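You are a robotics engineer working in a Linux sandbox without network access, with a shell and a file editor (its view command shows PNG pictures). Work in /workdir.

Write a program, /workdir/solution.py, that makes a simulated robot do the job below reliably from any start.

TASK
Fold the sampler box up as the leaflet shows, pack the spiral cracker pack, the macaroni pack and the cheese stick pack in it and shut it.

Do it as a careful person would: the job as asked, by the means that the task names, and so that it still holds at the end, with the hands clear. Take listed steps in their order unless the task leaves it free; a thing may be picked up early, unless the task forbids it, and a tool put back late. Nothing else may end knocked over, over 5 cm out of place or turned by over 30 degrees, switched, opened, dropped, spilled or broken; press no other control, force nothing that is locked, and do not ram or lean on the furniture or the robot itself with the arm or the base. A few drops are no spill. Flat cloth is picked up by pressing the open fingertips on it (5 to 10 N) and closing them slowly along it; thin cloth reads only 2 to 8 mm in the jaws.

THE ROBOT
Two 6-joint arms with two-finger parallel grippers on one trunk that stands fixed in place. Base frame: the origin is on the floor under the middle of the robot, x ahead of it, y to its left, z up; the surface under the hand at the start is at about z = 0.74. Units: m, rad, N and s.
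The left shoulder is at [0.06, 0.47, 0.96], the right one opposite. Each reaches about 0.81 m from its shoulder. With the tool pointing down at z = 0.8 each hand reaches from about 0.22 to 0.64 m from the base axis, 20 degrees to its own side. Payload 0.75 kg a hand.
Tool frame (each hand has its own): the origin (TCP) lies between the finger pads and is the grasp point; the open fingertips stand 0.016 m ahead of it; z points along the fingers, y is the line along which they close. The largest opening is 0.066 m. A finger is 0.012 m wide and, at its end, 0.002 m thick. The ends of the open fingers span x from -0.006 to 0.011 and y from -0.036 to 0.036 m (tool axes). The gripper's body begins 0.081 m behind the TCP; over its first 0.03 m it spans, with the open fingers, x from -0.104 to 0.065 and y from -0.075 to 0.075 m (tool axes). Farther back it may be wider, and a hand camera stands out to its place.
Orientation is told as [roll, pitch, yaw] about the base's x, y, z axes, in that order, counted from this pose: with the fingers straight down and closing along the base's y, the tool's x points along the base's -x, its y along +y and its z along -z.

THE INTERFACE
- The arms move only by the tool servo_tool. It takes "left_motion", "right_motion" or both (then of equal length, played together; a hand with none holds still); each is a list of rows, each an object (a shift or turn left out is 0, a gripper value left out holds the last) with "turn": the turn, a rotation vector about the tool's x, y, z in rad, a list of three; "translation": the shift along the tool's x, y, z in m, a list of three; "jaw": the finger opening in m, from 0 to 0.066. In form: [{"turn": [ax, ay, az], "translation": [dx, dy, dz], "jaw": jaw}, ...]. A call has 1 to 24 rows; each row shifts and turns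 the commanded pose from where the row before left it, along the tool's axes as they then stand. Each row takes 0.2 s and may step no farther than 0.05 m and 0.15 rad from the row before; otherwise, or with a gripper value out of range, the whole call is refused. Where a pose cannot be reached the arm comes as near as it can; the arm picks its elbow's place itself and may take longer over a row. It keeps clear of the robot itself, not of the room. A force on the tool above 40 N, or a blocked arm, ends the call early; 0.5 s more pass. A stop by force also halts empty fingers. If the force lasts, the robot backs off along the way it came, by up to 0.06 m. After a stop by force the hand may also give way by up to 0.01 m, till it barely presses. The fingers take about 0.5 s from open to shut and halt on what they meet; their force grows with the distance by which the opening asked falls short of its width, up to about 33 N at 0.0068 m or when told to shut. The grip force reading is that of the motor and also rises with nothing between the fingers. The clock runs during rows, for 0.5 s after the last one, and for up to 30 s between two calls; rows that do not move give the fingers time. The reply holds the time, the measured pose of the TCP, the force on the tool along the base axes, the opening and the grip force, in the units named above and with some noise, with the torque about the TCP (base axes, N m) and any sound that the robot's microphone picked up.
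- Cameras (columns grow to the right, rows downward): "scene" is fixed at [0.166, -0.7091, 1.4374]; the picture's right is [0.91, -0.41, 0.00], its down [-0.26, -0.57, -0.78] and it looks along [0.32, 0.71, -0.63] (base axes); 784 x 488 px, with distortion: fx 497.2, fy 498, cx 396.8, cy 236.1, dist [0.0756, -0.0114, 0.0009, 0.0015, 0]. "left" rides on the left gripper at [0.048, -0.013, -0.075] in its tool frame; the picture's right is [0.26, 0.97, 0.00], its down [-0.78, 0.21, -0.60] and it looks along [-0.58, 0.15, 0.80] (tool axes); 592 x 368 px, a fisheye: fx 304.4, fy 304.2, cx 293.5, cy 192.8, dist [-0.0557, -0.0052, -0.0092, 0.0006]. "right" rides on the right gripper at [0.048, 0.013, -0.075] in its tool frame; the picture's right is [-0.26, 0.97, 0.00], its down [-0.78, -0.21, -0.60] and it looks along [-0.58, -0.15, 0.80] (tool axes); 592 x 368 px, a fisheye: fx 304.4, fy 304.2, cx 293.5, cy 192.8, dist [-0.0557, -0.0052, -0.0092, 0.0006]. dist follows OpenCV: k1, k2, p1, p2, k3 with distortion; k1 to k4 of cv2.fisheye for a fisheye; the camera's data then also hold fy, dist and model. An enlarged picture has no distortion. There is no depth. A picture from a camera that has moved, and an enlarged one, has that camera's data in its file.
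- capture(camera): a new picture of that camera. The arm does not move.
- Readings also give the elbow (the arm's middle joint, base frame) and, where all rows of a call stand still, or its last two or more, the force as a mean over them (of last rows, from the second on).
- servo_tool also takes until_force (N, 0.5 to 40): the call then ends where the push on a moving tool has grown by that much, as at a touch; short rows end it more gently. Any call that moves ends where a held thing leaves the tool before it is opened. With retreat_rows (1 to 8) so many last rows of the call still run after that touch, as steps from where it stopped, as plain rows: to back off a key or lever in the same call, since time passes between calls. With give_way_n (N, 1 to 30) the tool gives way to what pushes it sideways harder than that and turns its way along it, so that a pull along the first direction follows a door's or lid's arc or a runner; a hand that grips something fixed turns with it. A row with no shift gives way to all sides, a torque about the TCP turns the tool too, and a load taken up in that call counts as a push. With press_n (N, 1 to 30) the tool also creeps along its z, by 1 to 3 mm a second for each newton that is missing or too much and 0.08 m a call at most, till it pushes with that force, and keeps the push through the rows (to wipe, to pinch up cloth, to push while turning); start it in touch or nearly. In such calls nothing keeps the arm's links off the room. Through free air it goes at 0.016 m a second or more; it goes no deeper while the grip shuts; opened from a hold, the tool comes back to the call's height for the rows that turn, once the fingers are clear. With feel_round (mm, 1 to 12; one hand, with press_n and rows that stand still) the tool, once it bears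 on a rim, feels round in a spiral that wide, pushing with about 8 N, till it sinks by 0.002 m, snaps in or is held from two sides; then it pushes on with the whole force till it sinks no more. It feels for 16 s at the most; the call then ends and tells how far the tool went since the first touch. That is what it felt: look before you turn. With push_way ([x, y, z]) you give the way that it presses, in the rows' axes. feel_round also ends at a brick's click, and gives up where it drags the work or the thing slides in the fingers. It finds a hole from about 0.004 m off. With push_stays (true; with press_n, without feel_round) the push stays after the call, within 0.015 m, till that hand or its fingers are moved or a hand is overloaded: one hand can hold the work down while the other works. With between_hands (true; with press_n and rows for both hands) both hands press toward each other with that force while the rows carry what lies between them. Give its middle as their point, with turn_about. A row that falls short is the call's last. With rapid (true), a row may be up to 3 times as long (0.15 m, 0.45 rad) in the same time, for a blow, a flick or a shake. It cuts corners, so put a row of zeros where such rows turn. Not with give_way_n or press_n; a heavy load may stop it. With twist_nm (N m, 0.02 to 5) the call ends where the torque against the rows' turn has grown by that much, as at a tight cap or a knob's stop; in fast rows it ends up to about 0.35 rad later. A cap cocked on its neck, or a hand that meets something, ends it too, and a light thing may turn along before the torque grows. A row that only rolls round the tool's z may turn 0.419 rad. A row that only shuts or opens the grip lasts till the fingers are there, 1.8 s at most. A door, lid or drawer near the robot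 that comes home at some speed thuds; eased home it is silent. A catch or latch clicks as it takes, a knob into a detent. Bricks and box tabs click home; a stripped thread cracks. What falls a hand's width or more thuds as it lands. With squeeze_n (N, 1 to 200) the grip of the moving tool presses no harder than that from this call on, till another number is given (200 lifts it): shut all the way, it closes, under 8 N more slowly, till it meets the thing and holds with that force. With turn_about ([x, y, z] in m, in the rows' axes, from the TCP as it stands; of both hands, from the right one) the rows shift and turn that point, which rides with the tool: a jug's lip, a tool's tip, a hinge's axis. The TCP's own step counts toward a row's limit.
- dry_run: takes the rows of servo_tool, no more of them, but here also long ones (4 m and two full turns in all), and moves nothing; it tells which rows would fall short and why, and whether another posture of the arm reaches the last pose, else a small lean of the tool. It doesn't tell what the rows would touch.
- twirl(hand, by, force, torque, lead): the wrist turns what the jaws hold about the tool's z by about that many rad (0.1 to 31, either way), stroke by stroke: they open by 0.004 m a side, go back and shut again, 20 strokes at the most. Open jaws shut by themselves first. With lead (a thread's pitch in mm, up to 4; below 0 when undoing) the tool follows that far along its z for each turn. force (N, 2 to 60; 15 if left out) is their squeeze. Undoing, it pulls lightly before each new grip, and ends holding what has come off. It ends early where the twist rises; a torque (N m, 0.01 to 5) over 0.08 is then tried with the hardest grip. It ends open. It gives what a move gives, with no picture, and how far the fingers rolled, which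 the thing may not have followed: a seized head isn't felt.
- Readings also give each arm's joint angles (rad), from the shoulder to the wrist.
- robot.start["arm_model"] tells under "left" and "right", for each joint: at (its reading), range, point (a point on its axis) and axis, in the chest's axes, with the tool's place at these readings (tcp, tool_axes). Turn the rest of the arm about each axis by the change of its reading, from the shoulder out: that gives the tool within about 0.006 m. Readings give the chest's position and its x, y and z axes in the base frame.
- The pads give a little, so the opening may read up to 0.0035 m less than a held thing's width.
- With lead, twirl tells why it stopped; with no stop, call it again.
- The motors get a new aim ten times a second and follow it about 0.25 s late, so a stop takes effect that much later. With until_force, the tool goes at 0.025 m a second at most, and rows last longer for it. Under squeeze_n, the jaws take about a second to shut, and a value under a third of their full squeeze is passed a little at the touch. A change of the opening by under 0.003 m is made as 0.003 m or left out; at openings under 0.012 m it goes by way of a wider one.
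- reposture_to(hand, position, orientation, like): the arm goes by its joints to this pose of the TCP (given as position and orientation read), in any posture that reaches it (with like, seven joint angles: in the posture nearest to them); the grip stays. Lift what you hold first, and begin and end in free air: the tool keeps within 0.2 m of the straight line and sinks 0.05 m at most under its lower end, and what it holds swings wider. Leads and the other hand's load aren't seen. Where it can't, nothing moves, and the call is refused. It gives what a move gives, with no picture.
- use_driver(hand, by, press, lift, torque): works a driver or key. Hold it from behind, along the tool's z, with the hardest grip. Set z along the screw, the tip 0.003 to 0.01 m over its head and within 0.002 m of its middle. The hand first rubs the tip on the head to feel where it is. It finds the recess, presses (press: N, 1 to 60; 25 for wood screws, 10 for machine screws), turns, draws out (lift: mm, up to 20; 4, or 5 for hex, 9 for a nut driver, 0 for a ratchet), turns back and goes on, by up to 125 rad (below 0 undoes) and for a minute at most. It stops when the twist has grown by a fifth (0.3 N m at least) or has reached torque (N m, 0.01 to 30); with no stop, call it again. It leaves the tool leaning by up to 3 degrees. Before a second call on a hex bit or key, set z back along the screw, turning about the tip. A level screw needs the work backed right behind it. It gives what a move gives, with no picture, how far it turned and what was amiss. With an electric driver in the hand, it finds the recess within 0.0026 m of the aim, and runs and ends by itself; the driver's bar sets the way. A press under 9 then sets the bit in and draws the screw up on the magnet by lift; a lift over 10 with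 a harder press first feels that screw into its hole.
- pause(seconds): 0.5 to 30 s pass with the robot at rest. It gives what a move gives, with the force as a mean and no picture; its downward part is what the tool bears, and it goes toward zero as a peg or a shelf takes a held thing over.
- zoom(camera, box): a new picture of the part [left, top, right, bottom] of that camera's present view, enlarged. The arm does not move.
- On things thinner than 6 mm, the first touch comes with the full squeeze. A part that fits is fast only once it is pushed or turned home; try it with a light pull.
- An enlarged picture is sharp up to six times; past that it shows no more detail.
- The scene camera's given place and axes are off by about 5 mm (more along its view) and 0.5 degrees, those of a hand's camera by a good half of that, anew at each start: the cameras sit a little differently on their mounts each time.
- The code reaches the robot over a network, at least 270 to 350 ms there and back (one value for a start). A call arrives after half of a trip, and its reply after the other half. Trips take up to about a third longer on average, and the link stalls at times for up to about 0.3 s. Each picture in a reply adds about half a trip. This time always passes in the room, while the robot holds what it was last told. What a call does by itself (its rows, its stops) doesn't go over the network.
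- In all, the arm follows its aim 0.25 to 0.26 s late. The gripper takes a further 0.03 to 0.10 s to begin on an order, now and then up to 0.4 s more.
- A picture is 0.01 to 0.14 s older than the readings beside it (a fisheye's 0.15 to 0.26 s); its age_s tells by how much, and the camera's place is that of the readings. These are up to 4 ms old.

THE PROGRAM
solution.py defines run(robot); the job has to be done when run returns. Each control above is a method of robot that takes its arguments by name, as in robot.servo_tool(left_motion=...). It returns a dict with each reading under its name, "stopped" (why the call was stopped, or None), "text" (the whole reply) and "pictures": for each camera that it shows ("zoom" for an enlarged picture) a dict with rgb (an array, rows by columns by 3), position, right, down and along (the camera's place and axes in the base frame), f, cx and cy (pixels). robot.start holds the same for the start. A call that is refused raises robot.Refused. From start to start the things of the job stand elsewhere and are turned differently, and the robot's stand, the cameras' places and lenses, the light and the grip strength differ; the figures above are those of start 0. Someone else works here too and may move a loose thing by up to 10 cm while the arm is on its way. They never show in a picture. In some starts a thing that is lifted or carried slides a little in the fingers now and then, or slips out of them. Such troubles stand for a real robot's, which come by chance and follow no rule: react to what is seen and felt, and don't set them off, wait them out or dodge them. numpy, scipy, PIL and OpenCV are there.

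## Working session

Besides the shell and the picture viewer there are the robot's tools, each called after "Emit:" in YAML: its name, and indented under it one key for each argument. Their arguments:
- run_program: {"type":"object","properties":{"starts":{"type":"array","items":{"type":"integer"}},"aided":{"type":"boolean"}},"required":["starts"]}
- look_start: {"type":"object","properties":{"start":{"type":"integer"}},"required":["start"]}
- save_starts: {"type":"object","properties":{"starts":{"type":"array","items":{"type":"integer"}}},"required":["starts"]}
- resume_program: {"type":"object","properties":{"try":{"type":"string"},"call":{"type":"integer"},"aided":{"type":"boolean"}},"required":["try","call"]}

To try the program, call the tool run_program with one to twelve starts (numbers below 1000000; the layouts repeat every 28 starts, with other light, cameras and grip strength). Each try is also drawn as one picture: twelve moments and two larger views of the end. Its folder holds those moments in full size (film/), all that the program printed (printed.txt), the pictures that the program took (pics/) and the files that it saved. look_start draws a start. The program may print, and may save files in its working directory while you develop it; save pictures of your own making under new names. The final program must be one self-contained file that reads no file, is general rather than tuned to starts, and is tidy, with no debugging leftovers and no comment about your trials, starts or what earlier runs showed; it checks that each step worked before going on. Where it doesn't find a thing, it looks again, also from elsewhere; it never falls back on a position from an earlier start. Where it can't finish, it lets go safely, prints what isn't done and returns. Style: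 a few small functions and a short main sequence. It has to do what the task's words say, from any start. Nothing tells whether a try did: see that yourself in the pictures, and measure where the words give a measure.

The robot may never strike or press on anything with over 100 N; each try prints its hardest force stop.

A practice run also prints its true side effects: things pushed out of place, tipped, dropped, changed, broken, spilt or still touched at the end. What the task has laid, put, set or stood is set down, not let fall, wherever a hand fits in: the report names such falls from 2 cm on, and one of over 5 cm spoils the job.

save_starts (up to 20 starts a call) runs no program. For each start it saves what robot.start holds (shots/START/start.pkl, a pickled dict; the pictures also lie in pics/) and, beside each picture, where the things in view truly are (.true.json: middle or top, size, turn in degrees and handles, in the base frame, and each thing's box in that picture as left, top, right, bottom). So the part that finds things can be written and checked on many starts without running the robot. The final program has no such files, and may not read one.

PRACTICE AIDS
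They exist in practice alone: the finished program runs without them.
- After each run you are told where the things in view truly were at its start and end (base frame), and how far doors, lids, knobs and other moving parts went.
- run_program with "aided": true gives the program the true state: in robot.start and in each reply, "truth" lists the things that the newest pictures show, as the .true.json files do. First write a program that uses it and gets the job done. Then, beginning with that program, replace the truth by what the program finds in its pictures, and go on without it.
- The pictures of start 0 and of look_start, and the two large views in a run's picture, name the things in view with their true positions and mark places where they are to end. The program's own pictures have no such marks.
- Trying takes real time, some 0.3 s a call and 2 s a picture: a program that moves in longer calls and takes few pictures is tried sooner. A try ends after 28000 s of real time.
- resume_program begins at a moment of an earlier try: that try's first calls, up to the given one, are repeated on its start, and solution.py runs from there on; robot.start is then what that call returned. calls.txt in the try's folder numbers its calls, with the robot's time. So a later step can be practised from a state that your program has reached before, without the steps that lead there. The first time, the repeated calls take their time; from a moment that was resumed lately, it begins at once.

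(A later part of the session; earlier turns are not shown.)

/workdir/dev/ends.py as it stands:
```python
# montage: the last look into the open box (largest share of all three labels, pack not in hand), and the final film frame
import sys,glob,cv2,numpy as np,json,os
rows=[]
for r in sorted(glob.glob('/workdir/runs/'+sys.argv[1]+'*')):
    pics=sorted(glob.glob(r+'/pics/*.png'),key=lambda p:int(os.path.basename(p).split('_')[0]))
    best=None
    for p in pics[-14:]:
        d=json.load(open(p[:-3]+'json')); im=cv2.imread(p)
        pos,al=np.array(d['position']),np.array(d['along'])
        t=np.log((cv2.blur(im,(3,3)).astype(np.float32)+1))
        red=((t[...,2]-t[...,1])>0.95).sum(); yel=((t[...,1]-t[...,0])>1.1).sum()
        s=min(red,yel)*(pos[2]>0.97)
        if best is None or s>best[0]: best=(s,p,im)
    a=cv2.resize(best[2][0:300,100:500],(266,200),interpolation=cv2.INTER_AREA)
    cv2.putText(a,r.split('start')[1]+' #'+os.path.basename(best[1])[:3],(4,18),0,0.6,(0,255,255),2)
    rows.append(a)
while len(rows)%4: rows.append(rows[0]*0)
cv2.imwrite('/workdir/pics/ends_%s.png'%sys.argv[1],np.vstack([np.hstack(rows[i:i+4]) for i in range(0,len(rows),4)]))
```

Emit:
run_program:
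  starts: [256,257,258,259,260,261,262,263,264,265,266,267]
  aided: true

```text
start 256: the program ran to its end; ended at 1284 s after 572 calls; force stops 0; side effects: none; picture: runs/102_start256/film.png
truly, at the start (base frame, m): sampler box middle [0.445, 0.183, 0.741], turned -164.0 degrees; spiral cracker pack middle [0.666, 0.355, 0.754], turned -43.0 degrees; sampler box inside top [0.446, 0.182, 0.743], turned -164.0 degrees; macaroni pack middle [0.415, 0.472, 0.754], turned -105.0 degrees; cheese stick pack middle [0.501, -0.322, 0.754], turned 153.0 degrees; sampler box right back ear middle [0.367, 0.05, 0.741], turned to 0.0 degrees (shut 90.0, open 0.0); sampler box inner wall middle [0.4, 0.342, 0.741], turned to -0.0 degrees (shut 90.0, open 0.0); sampler box wall top middle [0.408, 0.314, 0.741], turned to -0.0 degrees (shut 90.0, open 0.0); sampler box right lid wing middle [0.406, -0.049, 0.741], turned to 0.0 degrees (shut 90.0, open 0.0); sampler box right front ear middle [0.308, 0.256, 0.741], turned to -0.0 degrees (shut 90.0, open 0.0); sampler box front wall middle [0.416, 0.287, 0.741], turned to -0.0 degrees (shut 90.0, open 0.0); sampler box right side middle [0.337, 0.153, 0.741], turned to 0.0 degrees (shut 90.0, open 0.0); sampler box back wall middle [0.475, 0.08, 0.741], turned to -0.0 degrees (shut 90.0, open 0.0); sampler box left front ear middle [0.524, 0.317, 0.741], turned to -0.0 degrees (shut 90.0, open 0.0); sampler box lid middle [0.502, -0.018, 0.741], turned to 0.0 degrees (shut 90.0, open 0.0); sampler box lid flap middle [0.529, -0.112, 0.741], turned to 0.0 degrees (shut 90.0, open 0.0)
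truly, at the end (base frame, m): sampler box inside top [0.41, 0.041, 0.743], turned -180.0 degrees; sampler box wall top middle [0.41, 0.121, 0.792], turned to 92.7 degrees (shut 90.0, open 0.0); sampler box front wall middle [0.41, 0.124, 0.767], turned to 89.5 degrees (shut 90.0, open 0.0); sampler box inner wall middle [0.41, 0.117, 0.767], turned to 86.5 degrees (shut 90.0, open 0.0); sampler box lid flap middle [0.41, 0.113, 0.771], turned to 87.2 degrees (shut 90.0, open 0.0)
truly, parts that move: sampler box right back ear turns from 90 (shut) to 0 (open) degrees: 0 at the start, -77.1 to 158.3 on the way, 90.2 at the end; sampler box inner wall turns from 90 (shut) to 0 (open) degrees: -0 at the start, -0 to 132.3 on the way, 86.5 at the end; sampler box wall top turns from 90 (shut) to 0 (open) degrees: -0 at the start, -0.6 to 94.7 on the way, 92.7 at the end; sampler box right lid wing turns from 90 (shut) to 0 (open) degrees: 0 at the start, 0 to 172 on the way, 97.1 at the end; sampler box right front ear turns from 90 (shut) to 0 (open) degrees: -0 at the start, -77.2 to 156.2 on the way, 89.6 at the end; sampler box front wall turns from 90 (shut) to 0 (open) degrees: -0 at the start, -6.3 to 90.7 on the way, 89.5 at the end; sampler box right side turns from 90 (shut) to 0 (open) degrees: 0 at the start, 0 to 160.5 on the way, 91.4 at the end; sampler box back wall turns from 90 (shut) to 0 (open) degrees: -0 at the start, -5.8 to 90.6 on the way, 87.6 at the end
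done

start 257: the program ran to its end; ended at 1245 s after 579 calls; force stops 0; side effects: none; picture: runs/102_start257/film.png
truly, at the start (base frame, m): sampler box middle [0.452, 0.142, 0.741], turned 174.0 degrees; spiral cracker pack middle [0.49, 0.548, 0.754], turned 75.0 degrees; sampler box inside top [0.452, 0.141, 0.743], turned 174.0 degrees; macaroni pack middle [0.518, 0.401, 0.754], turned -160.0 degrees; cheese stick pack middle [0.518, -0.262, 0.754], turned -4.0 degrees; sampler box inner wall middle [0.468, 0.306, 0.741], turned to -0.0 degrees (shut 90.0, open 0.0); sampler box wall top middle [0.465, 0.278, 0.741], turned to -0.0 degrees (shut 90.0, open 0.0); sampler box right front ear middle [0.351, 0.26, 0.741], turned to -0.0 degrees (shut 90.0, open 0.0); sampler box front wall middle [0.462, 0.249, 0.741], turned to -0.0 degrees (shut 90.0, open 0.0); sampler box left front ear middle [0.574, 0.238, 0.741], turned to -0.0 degrees (shut 90.0, open 0.0); sampler box right side middle [0.34, 0.154, 0.741], turned to 0.0 degrees (shut 90.0, open 0.0); sampler box left side middle [0.563, 0.131, 0.741], turned to 0.0 degrees (shut 90.0, open 0.0)
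truly, at the end (base frame, m): sampler box inside top [0.402, 0.038, 0.743], turned 180.0 degrees; sampler box wall top middle [0.403, 0.118, 0.792], turned to 92.6 degrees (shut 90.0, open 0.0); sampler box front wall middle [0.403, 0.121, 0.767], turned to 89.5 degrees (shut 90.0, open 0.0); sampler box inner wall middle [0.403, 0.114, 0.767], turned to 86.6 degrees (shut 90.0, open 0.0); sampler box lid flap middle [0.403, 0.11, 0.768], turned to 86.3 degrees (shut 90.0, open 0.0)
truly, parts that move: sampler box inner wall turns from 90 (shut) to 0 (open) degrees: -0 at the start, -0 to 132.7 on the way, 86.6 at the end; sampler box wall top turns from 90 (shut) to 0 (open) degrees: -0 at the start, -0.5 to 95 on the way, 92.6 at the end; sampler box right front ear turns from 90 (shut) to 0 (open) degrees: -0 at the start, -76.8 to 155.9 on the way, 89.6 at the end; sampler box front wall turns from 90 (shut) to 0 (open) degrees: -0 at the start, -8.3 to 90.7 on the way, 89.5 at the end; sampler box left front ear turns from 90 (shut) to 0 (open) degrees: -0 at the start, -78.6 to 156.7 on the way, 89.6 at the end; sampler box right side turns from 90 (shut) to 0 (open) degrees: 0 at the start, 0 to 160.4 on the way, 91.4 at the end; sampler box left side turns from 90 (shut) to 0 (open) degrees: 0 at the start, 0 to 160.9 on the way, 91.4 at the end; sampler box lid flap turns from 90 (shut) to 0 (open) degrees: 0 at the start, 0 to 116 on the way, 86.3 at the end
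done

start 258: the program ran to its end; ended at 1375 s after 618 calls; force stops 0; side effects: none; picture: runs/102_start258/film.png
truly, at the start (base frame, m): sampler box middle [0.385, 0.039, 0.741], turned 160.0 degrees; spiral cracker pack middle [0.582, 0.267, 0.754], turned -46.0 degrees; sampler box inside top [0.385, 0.037, 0.743], turned 160.0 degrees; macaroni pack middle [0.48, 0.376, 0.754], turned 177.0 degrees; cheese stick pack middle [0.398, -0.479, 0.754], turned 118.0 degrees; sampler box inner wall middle [0.443, 0.193, 0.741], turned to -0.0 degrees (shut 90.0, open 0.0); sampler box wall top middle [0.433, 0.166, 0.741], turned to -0.0 degrees (shut 90.0, open 0.0); sampler box front wall middle [0.423, 0.139, 0.741], turned to -0.0 degrees (shut 90.0, open 0.0); sampler box right front ear middle [0.318, 0.179, 0.741], turned to -0.0 degrees (shut 90.0, open 0.0); sampler box left front ear middle [0.528, 0.1, 0.741], turned to -0.0 degrees (shut 90.0, open 0.0); sampler box back wall middle [0.348, -0.062, 0.741], turned to -0.0 degrees (shut 90.0, open 0.0); sampler box lid middle [0.312, -0.157, 0.741], turned to -0.0 degrees (shut 90.0, open 0.0); sampler box left back ear middle [0.453, -0.1, 0.741], turned to 0.0 degrees (shut 90.0, open 0.0); sampler box right back ear middle [0.243, -0.022, 0.741], turned to 0.0 degrees (shut 90.0, open 0.0); sampler box left lid wing middle [0.407, -0.196, 0.741], turned to 0.0 degrees (shut 90.0, open 0.0); sampler box right lid wing middle [0.216, -0.125, 0.741], turned to 0.0 degrees (shut 90.0, open 0.0)
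truly, at the end (base frame, m): sampler box inside top [0.415, 0.038, 0.743], turned 179.0 degrees; sampler box wall top middle [0.417, 0.118, 0.792], turned to 92.9 degrees (shut 90.0, open 0.0); sampler box front wall middle [0.417, 0.122, 0.767], turned to 89.5 degrees (shut 90.0, open 0.0); sampler box inner wall middle [0.416, 0.115, 0.767], turned to 86.3 degrees (shut 90.0, open 0.0); sampler box lid flap middle [0.416, 0.11, 0.772], turned to 87.6 degrees (shut 90.0, open 0.0)
truly, parts that move: sampler box inner wall turns from 90 (shut) to 0 (open) degrees: -0 at the start, -0 to 133 on the way, 86.3 at the end; sampler box wall top turns from 90 (shut) to 0 (open) degrees: -0 at the start, -0.8 to 94.9 on the way, 92.9 at the end; sampler box front wall turns from 90 (shut) to 0 (open) degrees: -0 at the start, -3.8 to 90.6 on the way, 89.5 at the end; sampler box right front ear turns from 90 (shut) to 0 (open) degrees: -0 at the start, -76.1 to 155.4 on the way, 89.6 at the end; sampler box left front ear turns from 90 (shut) to 0 (open) degrees: -0 at the start, -78.2 to 156.6 on the way, 89.6 at the end; sampler box back wall turns from 90 (shut) to 0 (open) degrees: -0 at the start, -3.6 to 90.6 on the way, 87.5 at the end; sampler box lid turns from 90 (shut) to 0 (open) degrees: -0 at the start, -1.4 to 92.1 on the way, 92.1 at the end; sampler box left back ear turns from 90 (shut) to 0 (open) degrees: 0 at the start, -78.2 to 159.5 on the way, 94.1 at the end
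done

start 259: the program ran to its end; ended at 1349 s after 618 calls; force stops 0; side effects: none; picture: runs/102_start259/film.png
truly, at the start (base frame, m): sampler box middle [0.344, 0.078, 0.741], turned -167.0 degrees; spiral cracker pack middle [0.472, 0.289, 0.754], turned 16.0 degrees; sampler box inside top [0.344, 0.076, 0.743], turned -167.0 degrees; macaroni pack middle [0.364, 0.372, 0.754], turned -55.0 degrees; cheese stick pack middle [0.377, -0.351, 0.754], turned 70.0 degrees; sampler box left front ear middle [0.43, 0.207, 0.741], turned to -0.0 degrees (shut 90.0, open 0.0); sampler box inner wall middle [0.308, 0.238, 0.741], turned to -0.0 degrees (shut 90.0, open 0.0); sampler box wall top middle [0.314, 0.211, 0.741], turned to -0.0 degrees (shut 90.0, open 0.0); sampler box front wall middle [0.32, 0.182, 0.741], turned to -0.0 degrees (shut 90.0, open 0.0); sampler box right back ear middle [0.258, -0.051, 0.741], turned to 0.0 degrees (shut 90.0, open 0.0); sampler box back wall middle [0.367, -0.027, 0.741], turned to -0.0 degrees (shut 90.0, open 0.0); sampler box right lid wing middle [0.291, -0.152, 0.741], turned to 0.0 degrees (shut 90.0, open 0.0); sampler box left side middle [0.453, 0.102, 0.741], turned to 0.0 degrees (shut 90.0, open 0.0); sampler box right side middle [0.234, 0.053, 0.741], turned to 0.0 degrees (shut 90.0, open 0.0); sampler box lid middle [0.39, -0.127, 0.741], turned to 0.0 degrees (shut 90.0, open 0.0); sampler box leaflet middle [0.585, -0.039, 0.89], turned -92.0 degrees
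truly, at the end (base frame, m): sampler box middle [0.391, 0.026, 0.741], turned 179.0 degrees; sampler box inside top [0.391, 0.025, 0.743], turned 179.0 degrees; sampler box wall top middle [0.392, 0.105, 0.792], turned to 92.2 degrees (shut 90.0, open 0.0); sampler box front wall middle [0.392, 0.108, 0.767], turned to 89.5 degrees (shut 90.0, open 0.0); sampler box inner wall middle [0.392, 0.101, 0.767], turned to 87.0 degrees (shut 90.0, open 0.0); sampler box lid flap middle [0.392, 0.097, 0.769], turned to 86.3 degrees (shut 90.0, open 0.0)
truly, parts that move: sampler box left front ear turns from 90 (shut) to 0 (open) degrees: -0 at the start, -78.7 to 157.7 on the way, 89.6 at the end; sampler box inner wall turns from 90 (shut) to 0 (open) degrees: -0 at the start, -0 to 130.3 on the way, 87 at the end; sampler box wall top turns from 90 (shut) to 0 (open) degrees: -0 at the start, -0.4 to 94.2 on the way, 92.2 at the end; sampler box front wall turns from 90 (shut) to 0 (open) degrees: -0 at the start, -6.6 to 90.7 on the way, 89.5 at the end; sampler box right back ear turns from 90 (shut) to 0 (open) degrees: 0 at the start, -75.2 to 156.7 on the way, 89.5 at the end; sampler box back wall turns from 90 (shut) to 0 (open) degrees: -0 at the start, -3.8 to 90.6 on the way, 87.6 at the end; sampler box right lid wing turns from 90 (shut) to 0 (open) degrees: 0 at the start, 0 to 172 on the way, 96.6 at the end; sampler box left side turns from 90 (shut) to 0 (open) degrees: 0 at the start, 0 to 161 on the way, 91.4 at the end
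done

start 260: the program ran to its end; ended at 1241 s after 554 calls; force stops 0; side effects: none; picture: runs/102_start260/film.png
truly, at the start (base frame, m): sampler box middle [0.348, 0.095, 0.741], turned 167.0 degrees; spiral cracker pack middle [0.516, 0.351, 0.754], turned -19.0 degrees; sampler box inside top [0.347, 0.093, 0.743], turned 167.0 degrees; macaroni pack middle [0.402, 0.356, 0.754], turned 22.0 degrees; cheese stick pack middle [0.45, -0.382, 0.754], turned -127.0 degrees; sampler box back wall middle [0.324, -0.01, 0.741], turned to -0.0 degrees (shut 90.0, open 0.0); sampler box lid middle [0.301, -0.109, 0.741], turned to -0.0 degrees (shut 90.0, open 0.0); sampler box left back ear middle [0.433, -0.034, 0.741], turned to 0.0 degrees (shut 90.0, open 0.0); sampler box left lid wing middle [0.4, -0.135, 0.741], turned to 0.0 degrees (shut 90.0, open 0.0); sampler box leaflet middle [0.592, 0.058, 0.89], turned -91.0 degrees; sampler box right back ear middle [0.215, 0.015, 0.741], turned to 0.0 degrees (shut 90.0, open 0.0); sampler box inner wall middle [0.384, 0.255, 0.741], turned to -0.0 degrees (shut 90.0, open 0.0); sampler box left side middle [0.457, 0.07, 0.741], turned to 0.0 degrees (shut 90.0, open 0.0); sampler box right lid wing middle [0.201, -0.09, 0.741], turned to 0.0 degrees (shut 90.0, open 0.0); sampler box wall top middle [0.378, 0.227, 0.741], turned to -0.0 degrees (shut 90.0, open 0.0); sampler box front wall middle [0.372, 0.199, 0.741], turned to -0.0 degrees (shut 90.0, open 0.0)
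truly, at the end (base frame, m): sampler box middle [0.392, 0.031, 0.741], turned -179.0 degrees; sampler box inside top [0.392, 0.03, 0.743], turned -179.0 degrees; sampler box wall top middle [0.391, 0.11, 0.792], turned to 92.5 degrees (shut 90.0, open 0.0); sampler box front wall middle [0.391, 0.113, 0.767], turned to 89.5 degrees (shut 90.0, open 0.0); sampler box inner wall middle [0.391, 0.106, 0.767], turned to 86.7 degrees (shut 90.0, open 0.0); sampler box lid flap middle [0.391, 0.102, 0.768], turned to 86.3 degrees (shut 90.0, open 0.0)
truly, parts that move: sampler box back wall turns from 90 (shut) to 0 (open) degrees: -0 at the start, -4.9 to 90.6 on the way, 87.6 at the end; sampler box lid turns from 90 (shut) to 0 (open) degrees: -0 at the start, -1.2 to 93.5 on the way, 93.5 at the end; sampler box left back ear turns from 90 (shut) to 0 (open) degrees: 0 at the start, -78.5 to 158.3 on the way, 93.3 at the end; sampler box left lid wing turns from 90 (shut) to 0 (open) degrees: 0 at the start, 0 to 172 on the way, 96.8 at the end; sampler box right back ear turns from 90 (shut) to 0 (open) degrees: 0 at the start, -75.5 to 158.8 on the way, 90.3 at the end; sampler box inner wall turns from 90 (shut) to 0 (open) degrees: -0 at the start, -0 to 132.3 on the way, 86.7 at the end; sampler box left side turns from 90 (shut) to 0 (open) degrees: 0 at the start, 0 to 160.9 on the way, 91.5 at the end; sampler box right lid wing turns from 90 (shut) to 0 (open) degrees: 0 at the start, 0 to 172 on the way, 96.3 at the end
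done

start 261: the program ran to its end; ended at 1306 s after 589 calls; force stops 0; side effects: none; picture: runs/102_start261/film.png
truly, at the start (base frame, m): sampler box middle [0.387, 0.097, 0.741], turned 165.0 degrees; spiral cracker pack middle [0.551, 0.375, 0.754], turned -70.0 degrees; sampler box inside top [0.387, 0.095, 0.743], turned 165.0 degrees; macaroni pack middle [0.376, 0.387, 0.754], turned -83.0 degrees; cheese stick pack middle [0.485, -0.405, 0.754], turned 74.0 degrees; sampler box right lid wing middle [0.234, -0.082, 0.741], turned to 0.0 degrees (shut 90.0, open 0.0); sampler box lid middle [0.333, -0.105, 0.741], turned to 0.0 degrees (shut 90.0, open 0.0); sampler box right back ear middle [0.251, 0.023, 0.741], turned to 0.0 degrees (shut 90.0, open 0.0); sampler box back wall middle [0.359, -0.007, 0.741], turned to -0.0 degrees (shut 90.0, open 0.0); sampler box lid flap middle [0.308, -0.199, 0.741], turned to 0.0 degrees (shut 90.0, open 0.0); sampler box left lid wing middle [0.43, -0.135, 0.741], turned to 0.0 degrees (shut 90.0, open 0.0); sampler box inner wall middle [0.429, 0.256, 0.741], turned to -0.0 degrees (shut 90.0, open 0.0); sampler box right side middle [0.279, 0.126, 0.741], turned to -0.0 degrees (shut 90.0, open 0.0); sampler box left back ear middle [0.468, -0.035, 0.741], turned to 0.0 degrees (shut 90.0, open 0.0); sampler box wall top middle [0.422, 0.228, 0.741], turned to -0.0 degrees (shut 90.0, open 0.0); sampler box right front ear middle [0.307, 0.23, 0.741], turned to -0.0 degrees (shut 90.0, open 0.0)
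truly, at the end (base frame, m): sampler box inside top [0.403, 0.026, 0.743], turned 179.0 degrees; sampler box wall top middle [0.405, 0.107, 0.792], turned to 92.6 degrees (shut 90.0, open 0.0); sampler box front wall middle [0.405, 0.11, 0.767], turned to 89.5 degrees (shut 90.0, open 0.0); sampler box inner wall middle [0.405, 0.103, 0.767], turned to 86.6 degrees (shut 90.0, open 0.0); sampler box lid flap middle [0.405, 0.098, 0.767], turned to 86.0 degrees (shut 90.0, open 0.0)
truly, parts that move: sampler box right lid wing turns from 90 (shut) to 0 (open) degrees: 0 at the start, 0 to 172 on the way, 96.9 at the end; sampler box lid turns from 90 (shut) to 0 (open) degrees: 0 at the start, -1.1 to 93.8 on the way, 93.8 at the end; sampler box right back ear turns from 90 (shut) to 0 (open) degrees: 0 at the start, -75.7 to 158.6 on the way, 90.9 at the end; sampler box back wall turns from 90 (shut) to 0 (open) degrees: -0 at the start, -6.8 to 90.6 on the way, 87.7 at the end; sampler box lid flap turns from 90 (shut) to 0 (open) degrees: 0 at the start, 0 to 119.5 on the way, 86 at the end; sampler box left lid wing turns from 90 (shut) to 0 (open) degrees: 0 at the start, 0 to 172 on the way, 97.1 at the end; sampler box inner wall turns from 90 (shut) to 0 (open) degrees: -0 at the start, -0 to 133.6 on the way, 86.6 at the end; sampler box right side turns from 90 (shut) to 0 (open) degrees: -0 at the start, -0 to 160.1 on the way, 91.3 at the end
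done

start 262: the program ran to its end; ended at 1427 s after 659 calls; force stops 1, the hardest at 42 N; side effects: none; picture: runs/102_start262/film.png
truly, at the start (base frame, m): sampler box middle [0.435, 0.093, 0.741], turned -167.0 degrees; spiral cracker pack middle [0.624, 0.341, 0.754], turned -168.0 degrees; sampler box inside top [0.435, 0.091, 0.743], turned -167.0 degrees; macaroni pack middle [0.443, 0.378, 0.754], turned -162.0 degrees; cheese stick pack middle [0.38, -0.331, 0.754], turned 163.0 degrees; sampler box inner wall middle [0.398, 0.253, 0.741], turned to -0.0 degrees (shut 90.0, open 0.0); sampler box wall top middle [0.404, 0.226, 0.741], turned to -0.0 degrees (shut 90.0, open 0.0); sampler box front wall middle [0.411, 0.197, 0.741], turned to -0.0 degrees (shut 90.0, open 0.0); sampler box right front ear middle [0.301, 0.173, 0.741], turned to -0.0 degrees (shut 90.0, open 0.0); sampler box left front ear middle [0.52, 0.223, 0.741], turned to -0.0 degrees (shut 90.0, open 0.0); sampler box right back ear middle [0.349, -0.036, 0.741], turned to 0.0 degrees (shut 90.0, open 0.0); sampler box right side middle [0.325, 0.068, 0.741], turned to 0.0 degrees (shut 90.0, open 0.0); sampler box left side middle [0.544, 0.118, 0.741], turned to 0.0 degrees (shut 90.0, open 0.0); sampler box right lid wing middle [0.383, -0.137, 0.741], turned to 0.0 degrees (shut 90.0, open 0.0); sampler box back wall middle [0.458, -0.012, 0.741], turned to -0.0 degrees (shut 90.0, open 0.0); sampler box lid middle [0.481, -0.111, 0.741], turned to 0.0 degrees (shut 90.0, open 0.0)
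truly, at the end (base frame, m): sampler box inside top [0.402, 0.028, 0.743], turned -179.0 degrees; sampler box wall top middle [0.4, 0.108, 0.792], turned to 91.9 degrees (shut 90.0, open 0.0); sampler box front wall middle [0.4, 0.111, 0.767], turned to 89.5 degrees (shut 90.0, open 0.0); sampler box inner wall middle [0.4, 0.104, 0.767], turned to 87.3 degrees (shut 90.0, open 0.0); sampler box lid flap middle [0.4, 0.1, 0.766], turned to 85.3 degrees (shut 90.0, open 0.0)
truly, parts that move: sampler box inner wall turns from 90 (shut) to 0 (open) degrees: -0 at the start, -0 to 132.7 on the way, 87.3 at the end; sampler box wall top turns from 90 (shut) to 0 (open) degrees: -0 at the start, -0.5 to 94.1 on the way, 91.9 at the end; sampler box front wall turns from 90 (shut) to 0 (open) degrees: -0 at the start, -6.1 to 90.7 on the way, 89.5 at the end; sampler box right front ear turns from 90 (shut) to 0 (open) degrees: -0 at the start, -75.7 to 159.6 on the way, 89.6 at the end; sampler box left front ear turns from 90 (shut) to 0 (open) degrees: -0 at the start, -78.4 to 157.4 on the way, 89.6 at the end; sampler box right back ear turns from 90 (shut) to 0 (open) degrees: 0 at the start, -75.6 to 158 on the way, 89.5 at the end; sampler box right side turns from 90 (shut) to 0 (open) degrees: 0 at the start, 0 to 160 on the way, 91.5 at the end; sampler box left side turns from 90 (shut) to 0 (open) degrees: 0 at the start, 0 to 160.9 on the way, 91.5 at the end
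done

start 263: the program ran to its end; ended at 1654 s after 724 calls; force stops 0; side effects: none; picture: runs/102_start263/film.png
truly, at the start (base frame, m): sampler box middle [0.332, 0.138, 0.741], turned 166.0 degrees; spiral cracker pack middle [0.491, 0.38, 0.754], turned -154.0 degrees; sampler box inside top [0.331, 0.136, 0.743], turned 166.0 degrees; macaroni pack middle [0.349, 0.496, 0.754], turned -29.0 degrees; cheese stick pack middle [0.324, -0.259, 0.754], turned -139.0 degrees; sampler box back wall middle [0.305, 0.034, 0.741], turned to -0.0 degrees (shut 90.0, open 0.0); sampler box lid middle [0.28, -0.065, 0.741], turned to -0.0 degrees (shut 90.0, open 0.0); sampler box right back ear middle [0.197, 0.062, 0.741], turned to 0.0 degrees (shut 90.0, open 0.0); sampler box right lid wing middle [0.181, -0.043, 0.741], turned to 0.0 degrees (shut 90.0, open 0.0); sampler box left back ear middle [0.414, 0.006, 0.741], turned to 0.0 degrees (shut 90.0, open 0.0); sampler box left lid wing middle [0.378, -0.094, 0.741], turned to 0.0 degrees (shut 90.0, open 0.0); sampler box lid flap middle [0.256, -0.159, 0.741], turned to 0.0 degrees (shut 90.0, open 0.0); sampler box right side middle [0.223, 0.165, 0.741], turned to -0.0 degrees (shut 90.0, open 0.0); sampler box left side middle [0.441, 0.11, 0.741], turned to -0.0 degrees (shut 90.0, open 0.0); sampler box leaflet middle [0.585, 0.047, 0.89], turned -91.0 degrees; sampler box front wall middle [0.359, 0.242, 0.741], turned to -0.0 degrees (shut 90.0, open 0.0)
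truly, at the end (base frame, m): sampler box middle [0.417, 0.03, 0.741], turned 178.0 degrees; sampler box inside top [0.417, 0.028, 0.743], turned 178.0 degrees; sampler box wall top middle [0.419, 0.108, 0.792], turned to 92.6 degrees (shut 90.0, open 0.0); sampler box front wall middle [0.419, 0.111, 0.767], turned to 89.5 degrees (shut 90.0, open 0.0); sampler box inner wall middle [0.419, 0.104, 0.767], turned to 86.6 degrees (shut 90.0, open 0.0); sampler box lid flap middle [0.419, 0.1, 0.771], turned to 87.1 degrees (shut 90.0, open 0.0)
truly, parts that move: sampler box back wall turns from 90 (shut) to 0 (open) degrees: -0 at the start, -6.6 to 90.6 on the way, 87.6 at the end; sampler box lid turns from 90 (shut) to 0 (open) degrees: -0 at the start, -1.3 to 92.6 on the way, 92.6 at the end; sampler box right back ear turns from 90 (shut) to 0 (open) degrees: 0 at the start, -75.4 to 155.9 on the way, 89.6 at the end; sampler box right lid wing turns from 90 (shut) to 0 (open) degrees: 0 at the start, 0 to 172 on the way, 96.7 at the end; sampler box left back ear turns from 90 (shut) to 0 (open) degrees: 0 at the start, -78.4 to 158.8 on the way, 93.5 at the end; sampler box left lid wing turns from 90 (shut) to 0 (open) degrees: 0 at the start, 0 to 172 on the way, 96.8 at the end; sampler box lid flap turns from 90 (shut) to 0 (open) degrees: 0 at the start, 0 to 121.7 on the way, 87.1 at the end; sampler box right side turns from 90 (shut) to 0 (open) degrees: -0 at the start, -0 to 160 on the way, 91.5 at the end
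done

start 264: the program ran to its end; ended at 1290 s after 565 calls; force stops 0; side effects: none; picture: runs/102_start264/film.png
truly, at the start (base frame, m): sampler box middle [0.395, 0.148, 0.741], turned -177.0 degrees; spiral cracker pack middle [0.578, 0.425, 0.754], turned -36.0 degrees; sampler box inside top [0.395, 0.146, 0.743], turned -177.0 degrees; macaroni pack middle [0.415, 0.44, 0.754], turned -98.0 degrees; cheese stick pack middle [0.515, -0.332, 0.754], turned 9.0 degrees; sampler box inner wall middle [0.387, 0.312, 0.741], turned to -0.0 degrees (shut 90.0, open 0.0); sampler box right lid wing middle [0.304, -0.069, 0.741], turned to 0.0 degrees (shut 90.0, open 0.0); sampler box lid middle [0.405, -0.061, 0.741], turned to 0.0 degrees (shut 90.0, open 0.0); sampler box wall top middle [0.388, 0.284, 0.741], turned to -0.0 degrees (shut 90.0, open 0.0); sampler box back wall middle [0.4, 0.041, 0.741], turned to -0.0 degrees (shut 90.0, open 0.0); sampler box right back ear middle [0.288, 0.036, 0.741], turned to 0.0 degrees (shut 90.0, open 0.0); sampler box lid flap middle [0.41, -0.158, 0.741], turned to 0.0 degrees (shut 90.0, open 0.0); sampler box front wall middle [0.39, 0.255, 0.741], turned to -0.0 degrees (shut 90.0, open 0.0); sampler box left lid wing middle [0.507, -0.059, 0.741], turned to 0.0 degrees (shut 90.0, open 0.0); sampler box left front ear middle [0.501, 0.261, 0.741], turned to -0.0 degrees (shut 90.0, open 0.0); sampler box right front ear middle [0.278, 0.25, 0.741], turned to -0.0 degrees (shut 90.0, open 0.0)
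truly, at the end (base frame, m): sampler box inside top [0.415, 0.037, 0.743], turned 180.0 degrees; sampler box wall top middle [0.416, 0.117, 0.792], turned to 92.0 degrees (shut 90.0, open 0.0); sampler box front wall middle [0.416, 0.121, 0.767], turned to 89.5 degrees (shut 90.0, open 0.0); sampler box inner wall middle [0.416, 0.114, 0.767], turned to 87.2 degrees (shut 90.0, open 0.0); sampler box lid flap middle [0.416, 0.109, 0.771], turned to 87.1 degrees (shut 90.0, open 0.0)
truly, parts that move: sampler box inner wall turns from 90 (shut) to 0 (open) degrees: -0 at the start, -0 to 132.2 on the way, 87.2 at the end; sampler box right lid wing turns from 90 (shut) to 0 (open) degrees: 0 at the start, 0 to 172 on the way, 96.6 at the end; sampler box lid turns from 90 (shut) to 0 (open) degrees: 0 at the start, -2 to 92.6 on the way, 92.6 at the end; sampler box wall top turns from 90 (shut) to 0 (open) degrees: -0 at the start, -0.5 to 95 on the way, 92 at the end; sampler box back wall turns from 90 (shut) to 0 (open) degrees: -0 at the start, -6.9 to 90.6 on the way, 87.5 at the end; sampler box right back ear turns from 90 (shut) to 0 (open) degrees: 0 at the start, -76.9 to 158.6 on the way, 89.5 at the end; sampler box lid flap turns from 90 (shut) to 0 (open) degrees: 0 at the start, 0 to 115.9 on the way, 87.1 at the end; sampler box front wall turns from 90 (shut) to 0 (open) degrees: -0 at the start, -8.5 to 90.7 on the way, 89.5 at the end
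done

start 265: the program ran to its end; ended at 1180 s after 531 calls; force stops 1, the hardest at 40 N; side effects: none; picture: runs/102_start265/film.png
truly, at the start (base frame, m): sampler box middle [0.411, 0.001, 0.741], turned -179.0 degrees; spiral cracker pack middle [0.624, 0.186, 0.754], turned 34.0 degrees; sampler box inside top [0.411, -0.001, 0.743], turned -179.0 degrees; macaroni pack middle [0.476, 0.299, 0.754], turned 73.0 degrees; cheese stick pack middle [0.37, -0.385, 0.754], turned -119.0 degrees; sampler box right front ear middle [0.298, 0.107, 0.741], turned to -0.0 degrees (shut 90.0, open 0.0); sampler box wall top middle [0.409, 0.137, 0.741], turned to -0.0 degrees (shut 90.0, open 0.0); sampler box front wall middle [0.41, 0.108, 0.741], turned to -0.0 degrees (shut 90.0, open 0.0); sampler box inner wall middle [0.409, 0.166, 0.741], turned to -0.0 degrees (shut 90.0, open 0.0); sampler box right back ear middle [0.301, -0.107, 0.741], turned to 0.0 degrees (shut 90.0, open 0.0); sampler box right side middle [0.299, -0.001, 0.741], turned to 0.0 degrees (shut 90.0, open 0.0); sampler box right lid wing middle [0.312, -0.213, 0.741], turned to 0.0 degrees (shut 90.0, open 0.0); sampler box back wall middle [0.413, -0.106, 0.741], turned to -0.0 degrees (shut 90.0, open 0.0); sampler box left front ear middle [0.522, 0.11, 0.741], turned to -0.0 degrees (shut 90.0, open 0.0); sampler box lid middle [0.414, -0.208, 0.741], turned to 0.0 degrees (shut 90.0, open 0.0); sampler box left side middle [0.523, 0.002, 0.741], turned to 0.0 degrees (shut 90.0, open 0.0)
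truly, at the end (base frame, m): sampler box inside top [0.403, 0.022, 0.743], turned 179.0 degrees; sampler box wall top middle [0.404, 0.102, 0.792], turned to 92.1 degrees (shut 90.0, open 0.0); sampler box front wall middle [0.404, 0.106, 0.767], turned to 89.5 degrees (shut 90.0, open 0.0); sampler box inner wall middle [0.404, 0.099, 0.767], turned to 87.1 degrees (shut 90.0, open 0.0); sampler box lid flap middle [0.404, 0.094, 0.765], turned to 85.0 degrees (shut 90.0, open 0.0)
truly, parts that move: sampler box right front ear turns from 90 (shut) to 0 (open) degrees: -0 at the start, -77.1 to 155.9 on the way, 89.6 at the end; sampler box wall top turns from 90 (shut) to 0 (open) degrees: -0 at the start, -0.5 to 94.2 on the way, 92.1 at the end; sampler box front wall turns from 90 (shut) to 0 (open) degrees: -0 at the start, -4.8 to 90.7 on the way, 89.5 at the end; sampler box inner wall turns from 90 (shut) to 0 (open) degrees: -0 at the start, -0 to 133.5 on the way, 87.1 at the end; sampler box right back ear turns from 90 (shut) to 0 (open) degrees: 0 at the start, -77.1 to 157.4 on the way, 89.5 at the end; sampler box right side turns from 90 (shut) to 0 (open) degrees: 0 at the start, 0 to 160.5 on the way, 91.5 at the end; sampler box right lid wing turns from 90 (shut) to 0 (open) degrees: 0 at the start, 0 to 172 on the way, 96.6 at the end; sampler box back wall turns from 90 (shut) to 0 (open) degrees: -0 at the start, -5.2 to 90.6 on the way, 87.7 at the end
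done

start 266: the program ran to its end; ended at 1282 s after 594 calls; force stops 0; side effects: none; picture: runs/102_start266/film.png
truly, at the start (base frame, m): sampler box middle [0.433, 0.016, 0.741], turned 179.0 degrees; spiral cracker pack middle [0.594, 0.229, 0.754], turned -2.0 degrees; sampler box inside top [0.433, 0.014, 0.743], turned 179.0 degrees; macaroni pack middle [0.429, 0.326, 0.754], turned -68.0 degrees; cheese stick pack middle [0.544, -0.369, 0.754], turned -123.0 degrees; sampler box right back ear middle [0.318, -0.088, 0.741], turned to 0.0 degrees (shut 90.0, open 0.0); sampler box right front ear middle [0.324, 0.126, 0.741], turned to -0.0 degrees (shut 90.0, open 0.0); sampler box right lid wing middle [0.326, -0.194, 0.741], turned to 0.0 degrees (shut 90.0, open 0.0); sampler box back wall middle [0.43, -0.092, 0.741], turned to -0.0 degrees (shut 90.0, open 0.0); sampler box lid middle [0.428, -0.194, 0.741], turned to 0.0 degrees (shut 90.0, open 0.0); sampler box right side middle [0.321, 0.018, 0.741], turned to -0.0 degrees (shut 90.0, open 0.0); sampler box wall top middle [0.437, 0.152, 0.741], turned to -0.0 degrees (shut 90.0, open 0.0); sampler box inner wall middle [0.437, 0.18, 0.741], turned to -0.0 degrees (shut 90.0, open 0.0); sampler box front wall middle [0.436, 0.123, 0.741], turned to -0.0 degrees (shut 90.0, open 0.0); sampler box lid flap middle [0.425, -0.291, 0.741], turned to 0.0 degrees (shut 90.0, open 0.0); sampler box left back ear middle [0.542, -0.094, 0.741], turned to 0.0 degrees (shut 90.0, open 0.0)
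truly, at the end (base frame, m): sampler box inside top [0.401, 0.025, 0.743], turned 179.0 degrees; sampler box wall top middle [0.403, 0.105, 0.792], turned to 92.6 degrees (shut 90.0, open 0.0); sampler box front wall middle [0.403, 0.109, 0.767], turned to 89.5 degrees (shut 90.0, open 0.0); sampler box inner wall middle [0.403, 0.102, 0.767], turned to 86.6 degrees (shut 90.0, open 0.0); sampler box lid flap middle [0.403, 0.097, 0.768], turned to 86.2 degrees (shut 90.0, open 0.0); sampler box right back ear middle [0.341, -0.05, 0.767], turned to 89.5 degrees (shut 90.0, open 0.0); sampler box back wall middle [0.399, -0.056, 0.767], turned to 87.6 degrees (shut 90.0, open 0.0)
truly, parts that move: sampler box right back ear turns from 90 (shut) to 0 (open) degrees: 0 at the start, -73.3 to 157 on the way, 89.5 at the end; sampler box right front ear turns from 90 (shut) to 0 (open) degrees: -0 at the start, -73.3 to 158.2 on the way, 89.6 at the end; sampler box right lid wing turns from 90 (shut) to 0 (open) degrees: 0 at the start, 0 to 172 on the way, 96.3 at the end; sampler box back wall turns from 90 (shut) to 0 (open) degrees: -0 at the start, -4.6 to 90.6 on the way, 87.6 at the end; sampler box lid turns from 90 (shut) to 0 (open) degrees: 0 at the start, -1.2 to 93.5 on the way, 93.5 at the end; sampler box right side turns from 90 (shut) to 0 (open) degrees: -0 at the start, -0 to 159.3 on the way, 89.8 at the end; sampler box wall top turns from 90 (shut) to 0 (open) degrees: -0 at the start, -0.3 to 94.9 on the way, 92.6 at the end; sampler box inner wall turns from 90 (shut) to 0 (open) degrees: -0 at the start, -0 to 131.7 on the way, 86.6 at the end
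done

start 267: the program ran to its end; ended at 1421 s after 644 calls; force stops 0; side effects: none; picture: runs/102_start267/film.png
truly, at the start (base frame, m): sampler box middle [0.47, 0.005, 0.741], turned 163.0 degrees; spiral cracker pack middle [0.634, 0.306, 0.754], turned 145.0 degrees; sampler box inside top [0.469, 0.004, 0.743], turned 163.0 degrees; macaroni pack middle [0.409, 0.263, 0.754], turned -73.0 degrees; cheese stick pack middle [0.499, -0.454, 0.754], turned -21.0 degrees; sampler box right lid wing middle [0.311, -0.169, 0.741], turned to 0.0 degrees (shut 90.0, open 0.0); sampler box right back ear middle [0.332, -0.065, 0.741], turned to 0.0 degrees (shut 90.0, open 0.0); sampler box lid middle [0.41, -0.195, 0.741], turned to 0.0 degrees (shut 90.0, open 0.0); sampler box right front ear middle [0.393, 0.14, 0.741], turned to -0.0 degrees (shut 90.0, open 0.0); sampler box back wall middle [0.439, -0.097, 0.741], turned to -0.0 degrees (shut 90.0, open 0.0); sampler box lid flap middle [0.382, -0.289, 0.741], turned to 0.0 degrees (shut 90.0, open 0.0); sampler box right side middle [0.362, 0.037, 0.741], turned to 0.0 degrees (shut 90.0, open 0.0); sampler box inner wall middle [0.517, 0.163, 0.741], turned to -0.0 degrees (shut 90.0, open 0.0); sampler box wall top middle [0.509, 0.136, 0.741], turned to -0.0 degrees (shut 90.0, open 0.0); sampler box front wall middle [0.5, 0.108, 0.741], turned to -0.0 degrees (shut 90.0, open 0.0); sampler box left lid wing middle [0.506, -0.227, 0.741], turned to 0.0 degrees (shut 90.0, open 0.0)
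truly, at the end (base frame, m): sampler box inside top [0.407, 0.034, 0.743], turned 180.0 degrees; sampler box wall top middle [0.407, 0.114, 0.792], turned to 90.7 degrees (shut 90.0, open 0.0); sampler box front wall middle [0.407, 0.118, 0.767], turned to 89.5 degrees (shut 90.0, open 0.0); sampler box inner wall middle [0.407, 0.111, 0.767], turned to 88.5 degrees (shut 90.0, open 0.0); sampler box lid flap middle [0.407, 0.106, 0.765], turned to 85.1 degrees (shut 90.0, open 0.0)
truly, parts that move: sampler box right lid wing turns from 90 (shut) to 0 (open) degrees: 0 at the start, 0 to 172 on the way, 96.5 at the end; sampler box right back ear turns from 90 (shut) to 0 (open) degrees: 0 at the start, -75.8 to 157.1 on the way, 89.5 at the end; sampler box lid turns from 90 (shut) to 0 (open) degrees: 0 at the start, -1.2 to 94.6 on the way, 94.6 at the end; sampler box right front ear turns from 90 (shut) to 0 (open) degrees: -0 at the start, -75.8 to 157 on the way, 89.6 at the end; sampler box back wall turns from 90 (shut) to 0 (open) degrees: -0 at the start, -5.8 to 90.6 on the way, 87.7 at the end; sampler box lid flap turns from 90 (shut) to 0 (open) degrees: 0 at the start, 0 to 116.9 on the way, 85.1 at the end; sampler box right side turns from 90 (shut) to 0 (open) degrees: 0 at the start, 0 to 160.1 on the way, 91.4 at the end; sampler box inner wall turns from 90 (shut) to 0 (open) degrees: -0 at the start, -0 to 133.2 on the way, 88.5 at the end
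done
```

```bash
cd /workdir; grep "TROUBLE\|FAIL\|  !" runs/102_*/log.txt | cut -c1-220; cat dev/tb.sh; cat dev/final.sh
```

```text
runs/102_start261/log.txt:  fit 66 locate:914<hold FAIL m17 w0.00 err [ 1.1 -0.4  0.2] 
runs/102_start261/log.txt:  TROUBLE 291 the tabs do not click home press_tabs_home:1502<roll_inner_wall:1536<lock_front:1550 | F=92 N=92 Ff=90 Nf=90 Fb=94 Nb=94 front=52 top=40 inner=76
runs/102_start262/log.txt:  TROUBLE 321 the tabs do not click home press_tabs_home:1502<roll_inner_wall:1536<lock_front:1550 | F=92 N=92 Ff=90 Nf=90 Fb=94 Nb=93 front=52 top=39 inner=74
runs/102_start262/log.txt:  TROUBLE 356 stopped in row 3 (right hand): the force on the tool passed its limit at 42 N (the readings are from after the stop); the commanded pose is now the measured one press_tabs_home:149
runs/102_start262/log.txt:  TROUBLE 560 the macaroni pack slipped out of the fingers carry:1283<put_in:1395 | F=92 N=92 Ff=90 Nf=90 Fb=94 front=90 top=92 inner=87 Fw=97 Nw=97 flap=57
runs/102_start263/log.txt:  TROUBLE 342 the tabs do not click home press_tabs_home:1502<roll_inner_wall:1536<lock_front:1550 | F=92 N=92 Ff=90 Nf=90 Fb=94 Nb=92 front=52 top=40 inner=74
runs/102_start263/log.txt:  TROUBLE 381 the tabs do not click home press_tabs_home:1502<roll_inner_wall:1536<lock_front:1550 | F=92 N=92 Ff=90 Nf=90 Fb=94 Nb=92 front=52 top=40 inner=74
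runs/102_start263/log.txt:  TROUBLE 421 the tabs do not click home press_tabs_home:1502<roll_inner_wall:1536<lock_front:1550 | F=92 N=92 Ff=90 Nf=90 Fb=93 Nb=92 front=52 top=40 inner=74
runs/102_start265/log.txt:  fit 420 locate:914<carry FAIL m0 w0.00 err [-0.8 -0.3  0. ] 
runs/102_start267/log.txt:  TROUBLE 357 the tabs do not click home press_tabs_home:1502<roll_inner_wall:1536<lock_front:1550 | F=92 N=92 Ff=90 Nf=90 Fb=93 Nb=93 front=52 top=40 inner=74
#!/bin/bash
cd /workdir; for d in $(ls -dt runs/* | head -${1:-1} | tac); do echo $d; grep "press_tabs_home\|TROUBLE\|END" $d/moves.txt | grep -v "settle\|lift:\|travel:\|  fit" | sed -E 's/ [FN][fbw]?=[89][0-9]//g; s/<[a-z_]+//; s/press_tabs_home/pth/; s/ back=-?[0-9]//' | cut -c1-130; done
#!/bin/bash
cd /workdir; cat src/[0-9]_*.py > solution.py; python3 -c "import ast;ast.parse(open('/workdir/solution.py').read())"; awk 'length>120 {print "long: "FNR}' solution.py; grep -n "DEBUG\|open(" solution.py; wc -l solution.py; md5sum solution.py
```

```bash
cd /workdir; python3 dev/ends.py 102; ls runs | tail -15; wc -l src/*
```

```text
099_start250
100_start250
101_start249
102_start256
102_start257
102_start258
102_start259
102_start260
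102_start261
102_start262
102_start263
102_start264
102_start265
102_start266
102_start267
  196 src/1_model.py
  275 src/2_robot.py
  393 src/3_vision.py
  353 src/4_moves.py
  516 src/5_steps.py
 1733 total
```

```bash
cd /workdir; grep -n "def press_tabs_home" -A75 src/5_steps.py
```

```text
262:def press_tabs_home(rig):
263-    """Press on the double wall's crest while the other hand leads its tabs to their slots; if need be, with both."""
264-    left, right = rig.arms
265-    rig.expect({'front wall': 90.5, 'wall top': 60, 'inner wall': 119}, 1.5)
266-    on_crest = lambda arm: rig.pose((55 * arm.side, 74, 57), lean(22 * arm.side, 25 * arm.side), spin(315) @ V)
267-    lift(right)
268-    right.travel(moved(on_crest(right), 70), 0)
269-    locate(right)
270-    grip, clicks = left.tip(), rig.clicks
271-    press(right, on_crest(right), 16)
272-    left.go([(grip, 0)] * 5, squeeze_n=5)
273-    bear(right, on_crest(right), 31)
274-    for _ in range(2):
275-        for squeeze, pull in ((3, 0), (10, 12)):
276-            left.go([(grip, 0, pull)] * 6, squeeze_n=squeeze)
277-        left.go([(left.tip(), jaw) for jaw in (0, 0, 20, 20)] + [(grip, 20)] * 2)
278-    left.go([moved(grip, 45, 10 * U), moved(on_crest(left), 20)] + [(moved(on_crest(left), 20), 0)] * 2, squeeze_n=200)
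279-    if rig.clicks == clicks:
280-        press(left, on_crest(left), 31)
281-    rig.play({arm: arm.plan([arm.tip(), on_crest(arm) @ rigid(-0.08 * Z)]) for arm in rig.arms})
282-    require(rig.clicks > clicks, 'the tabs do not click home')
283-
284-
285-def roll_inner_wall(rig):
286-    """Roll the inner wall over the ears, squeeze the double wall and lock it with its tabs."""
287-    arm = rig.left
288-    bring_box(rig, inset=0.065, toward=0.4, slack=1.3)
289-    hold(rig.right, -112, 25)
290-
291-    def inside(front, bend, slant, outside=None, inset=18, off=0):
292-        point = inner_point(front, bend, inset, -1.5 - off) + 45 * U
293-        jaw = (outside - point[1]) / np.cos(radians(slant)) if outside else 56
294-        return rig.pose(point, lean(0, slant), V, -jaw), jaw
295-
296-    def outside(front, off=0):
297-        return rig.pose(panel_point('front wall', {'front wall': front}, 45, 124, -off), lean(0, 45), V, 66), 66
298-
299-    if rig.angles['wall top'] + rig.angles['inner wall'] < 65:
300-        way = [inside(52, 32, 25, off=14), inside(52, 32, 25), inside(70, 48, 25), inside(85, 70, 25),
301-               inside(90, 90, 25, 98), inside(90, 105, 25, 90)]
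302-    else:
303-        way = [outside(45, 20), outside(55), outside(75), outside(91)]
304-    arm.travel(moved(way[0][0], 50), way[0][1])
305-    locate(arm)
306-    try:
307-        arm.go(way + [inside(90, 120, 22, 85)], 12)
308-        wall = rig.pose((45, 83.5, 20), lean(10, 0), V, 10)
309-        arm.go([inside(90, 135, 18, 84, 16), inside(90, 150, 12, 84, 14), inside(90, 165, 5, 84, 14), (wall, 12)] +
310-               [(wall, 0)] * 3, 5, squeeze_n=200)
311-        for _ in range(4):
312-            arm.go([(arm.tip(), 0, 3)] * 6)
313-            if arm.width < 10.5:
314-                break
315-        require(7 < arm.width < 14, 'the fingers do not hold the double wall')
316-        press_tabs_home(rig)
317-    except Trouble:
318-        rig.expect({'front wall': 50, 'inner wall': 70})
319-        rig.expect({'wall top': 38}, 5)
320-        arm.go([(arm.tip(), jaw) for jaw in (20, 35, 50, 66, 66)] + [moved(arm.tip(), 70, 15 * V)])
321-        raise
322-    park(rig.right)
323-    rig.expect({'wall top': 90, 'inner wall': 90}, 1.5)
324-    rig.expect({'front wall': 89.5})
325-
326-
327-def lock_front(rig):
328-    """Lock the double front wall.  It stays upright only when its tabs are home."""
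329-    if rig.angles['front wall'] < 80:
330-        roll_inner_wall(rig)
331-    check(rig.left, 'front wall', 90, (0, 20, 230), (0, 30, 0), 12)
332-    rig.expect(dict.fromkeys(('front wall', 'wall top', 'inner wall', 'far front ear', 'near front ear'), 90), 0)
333-    rig.expect(dict.fromkeys(('far side', 'near side'), 91.5), 0)
334-
335-
336-def fold_back_and_flap(rig):
337-    """Raise the back wall by the flap, then lay the lid back, which folds the flap in."""
```

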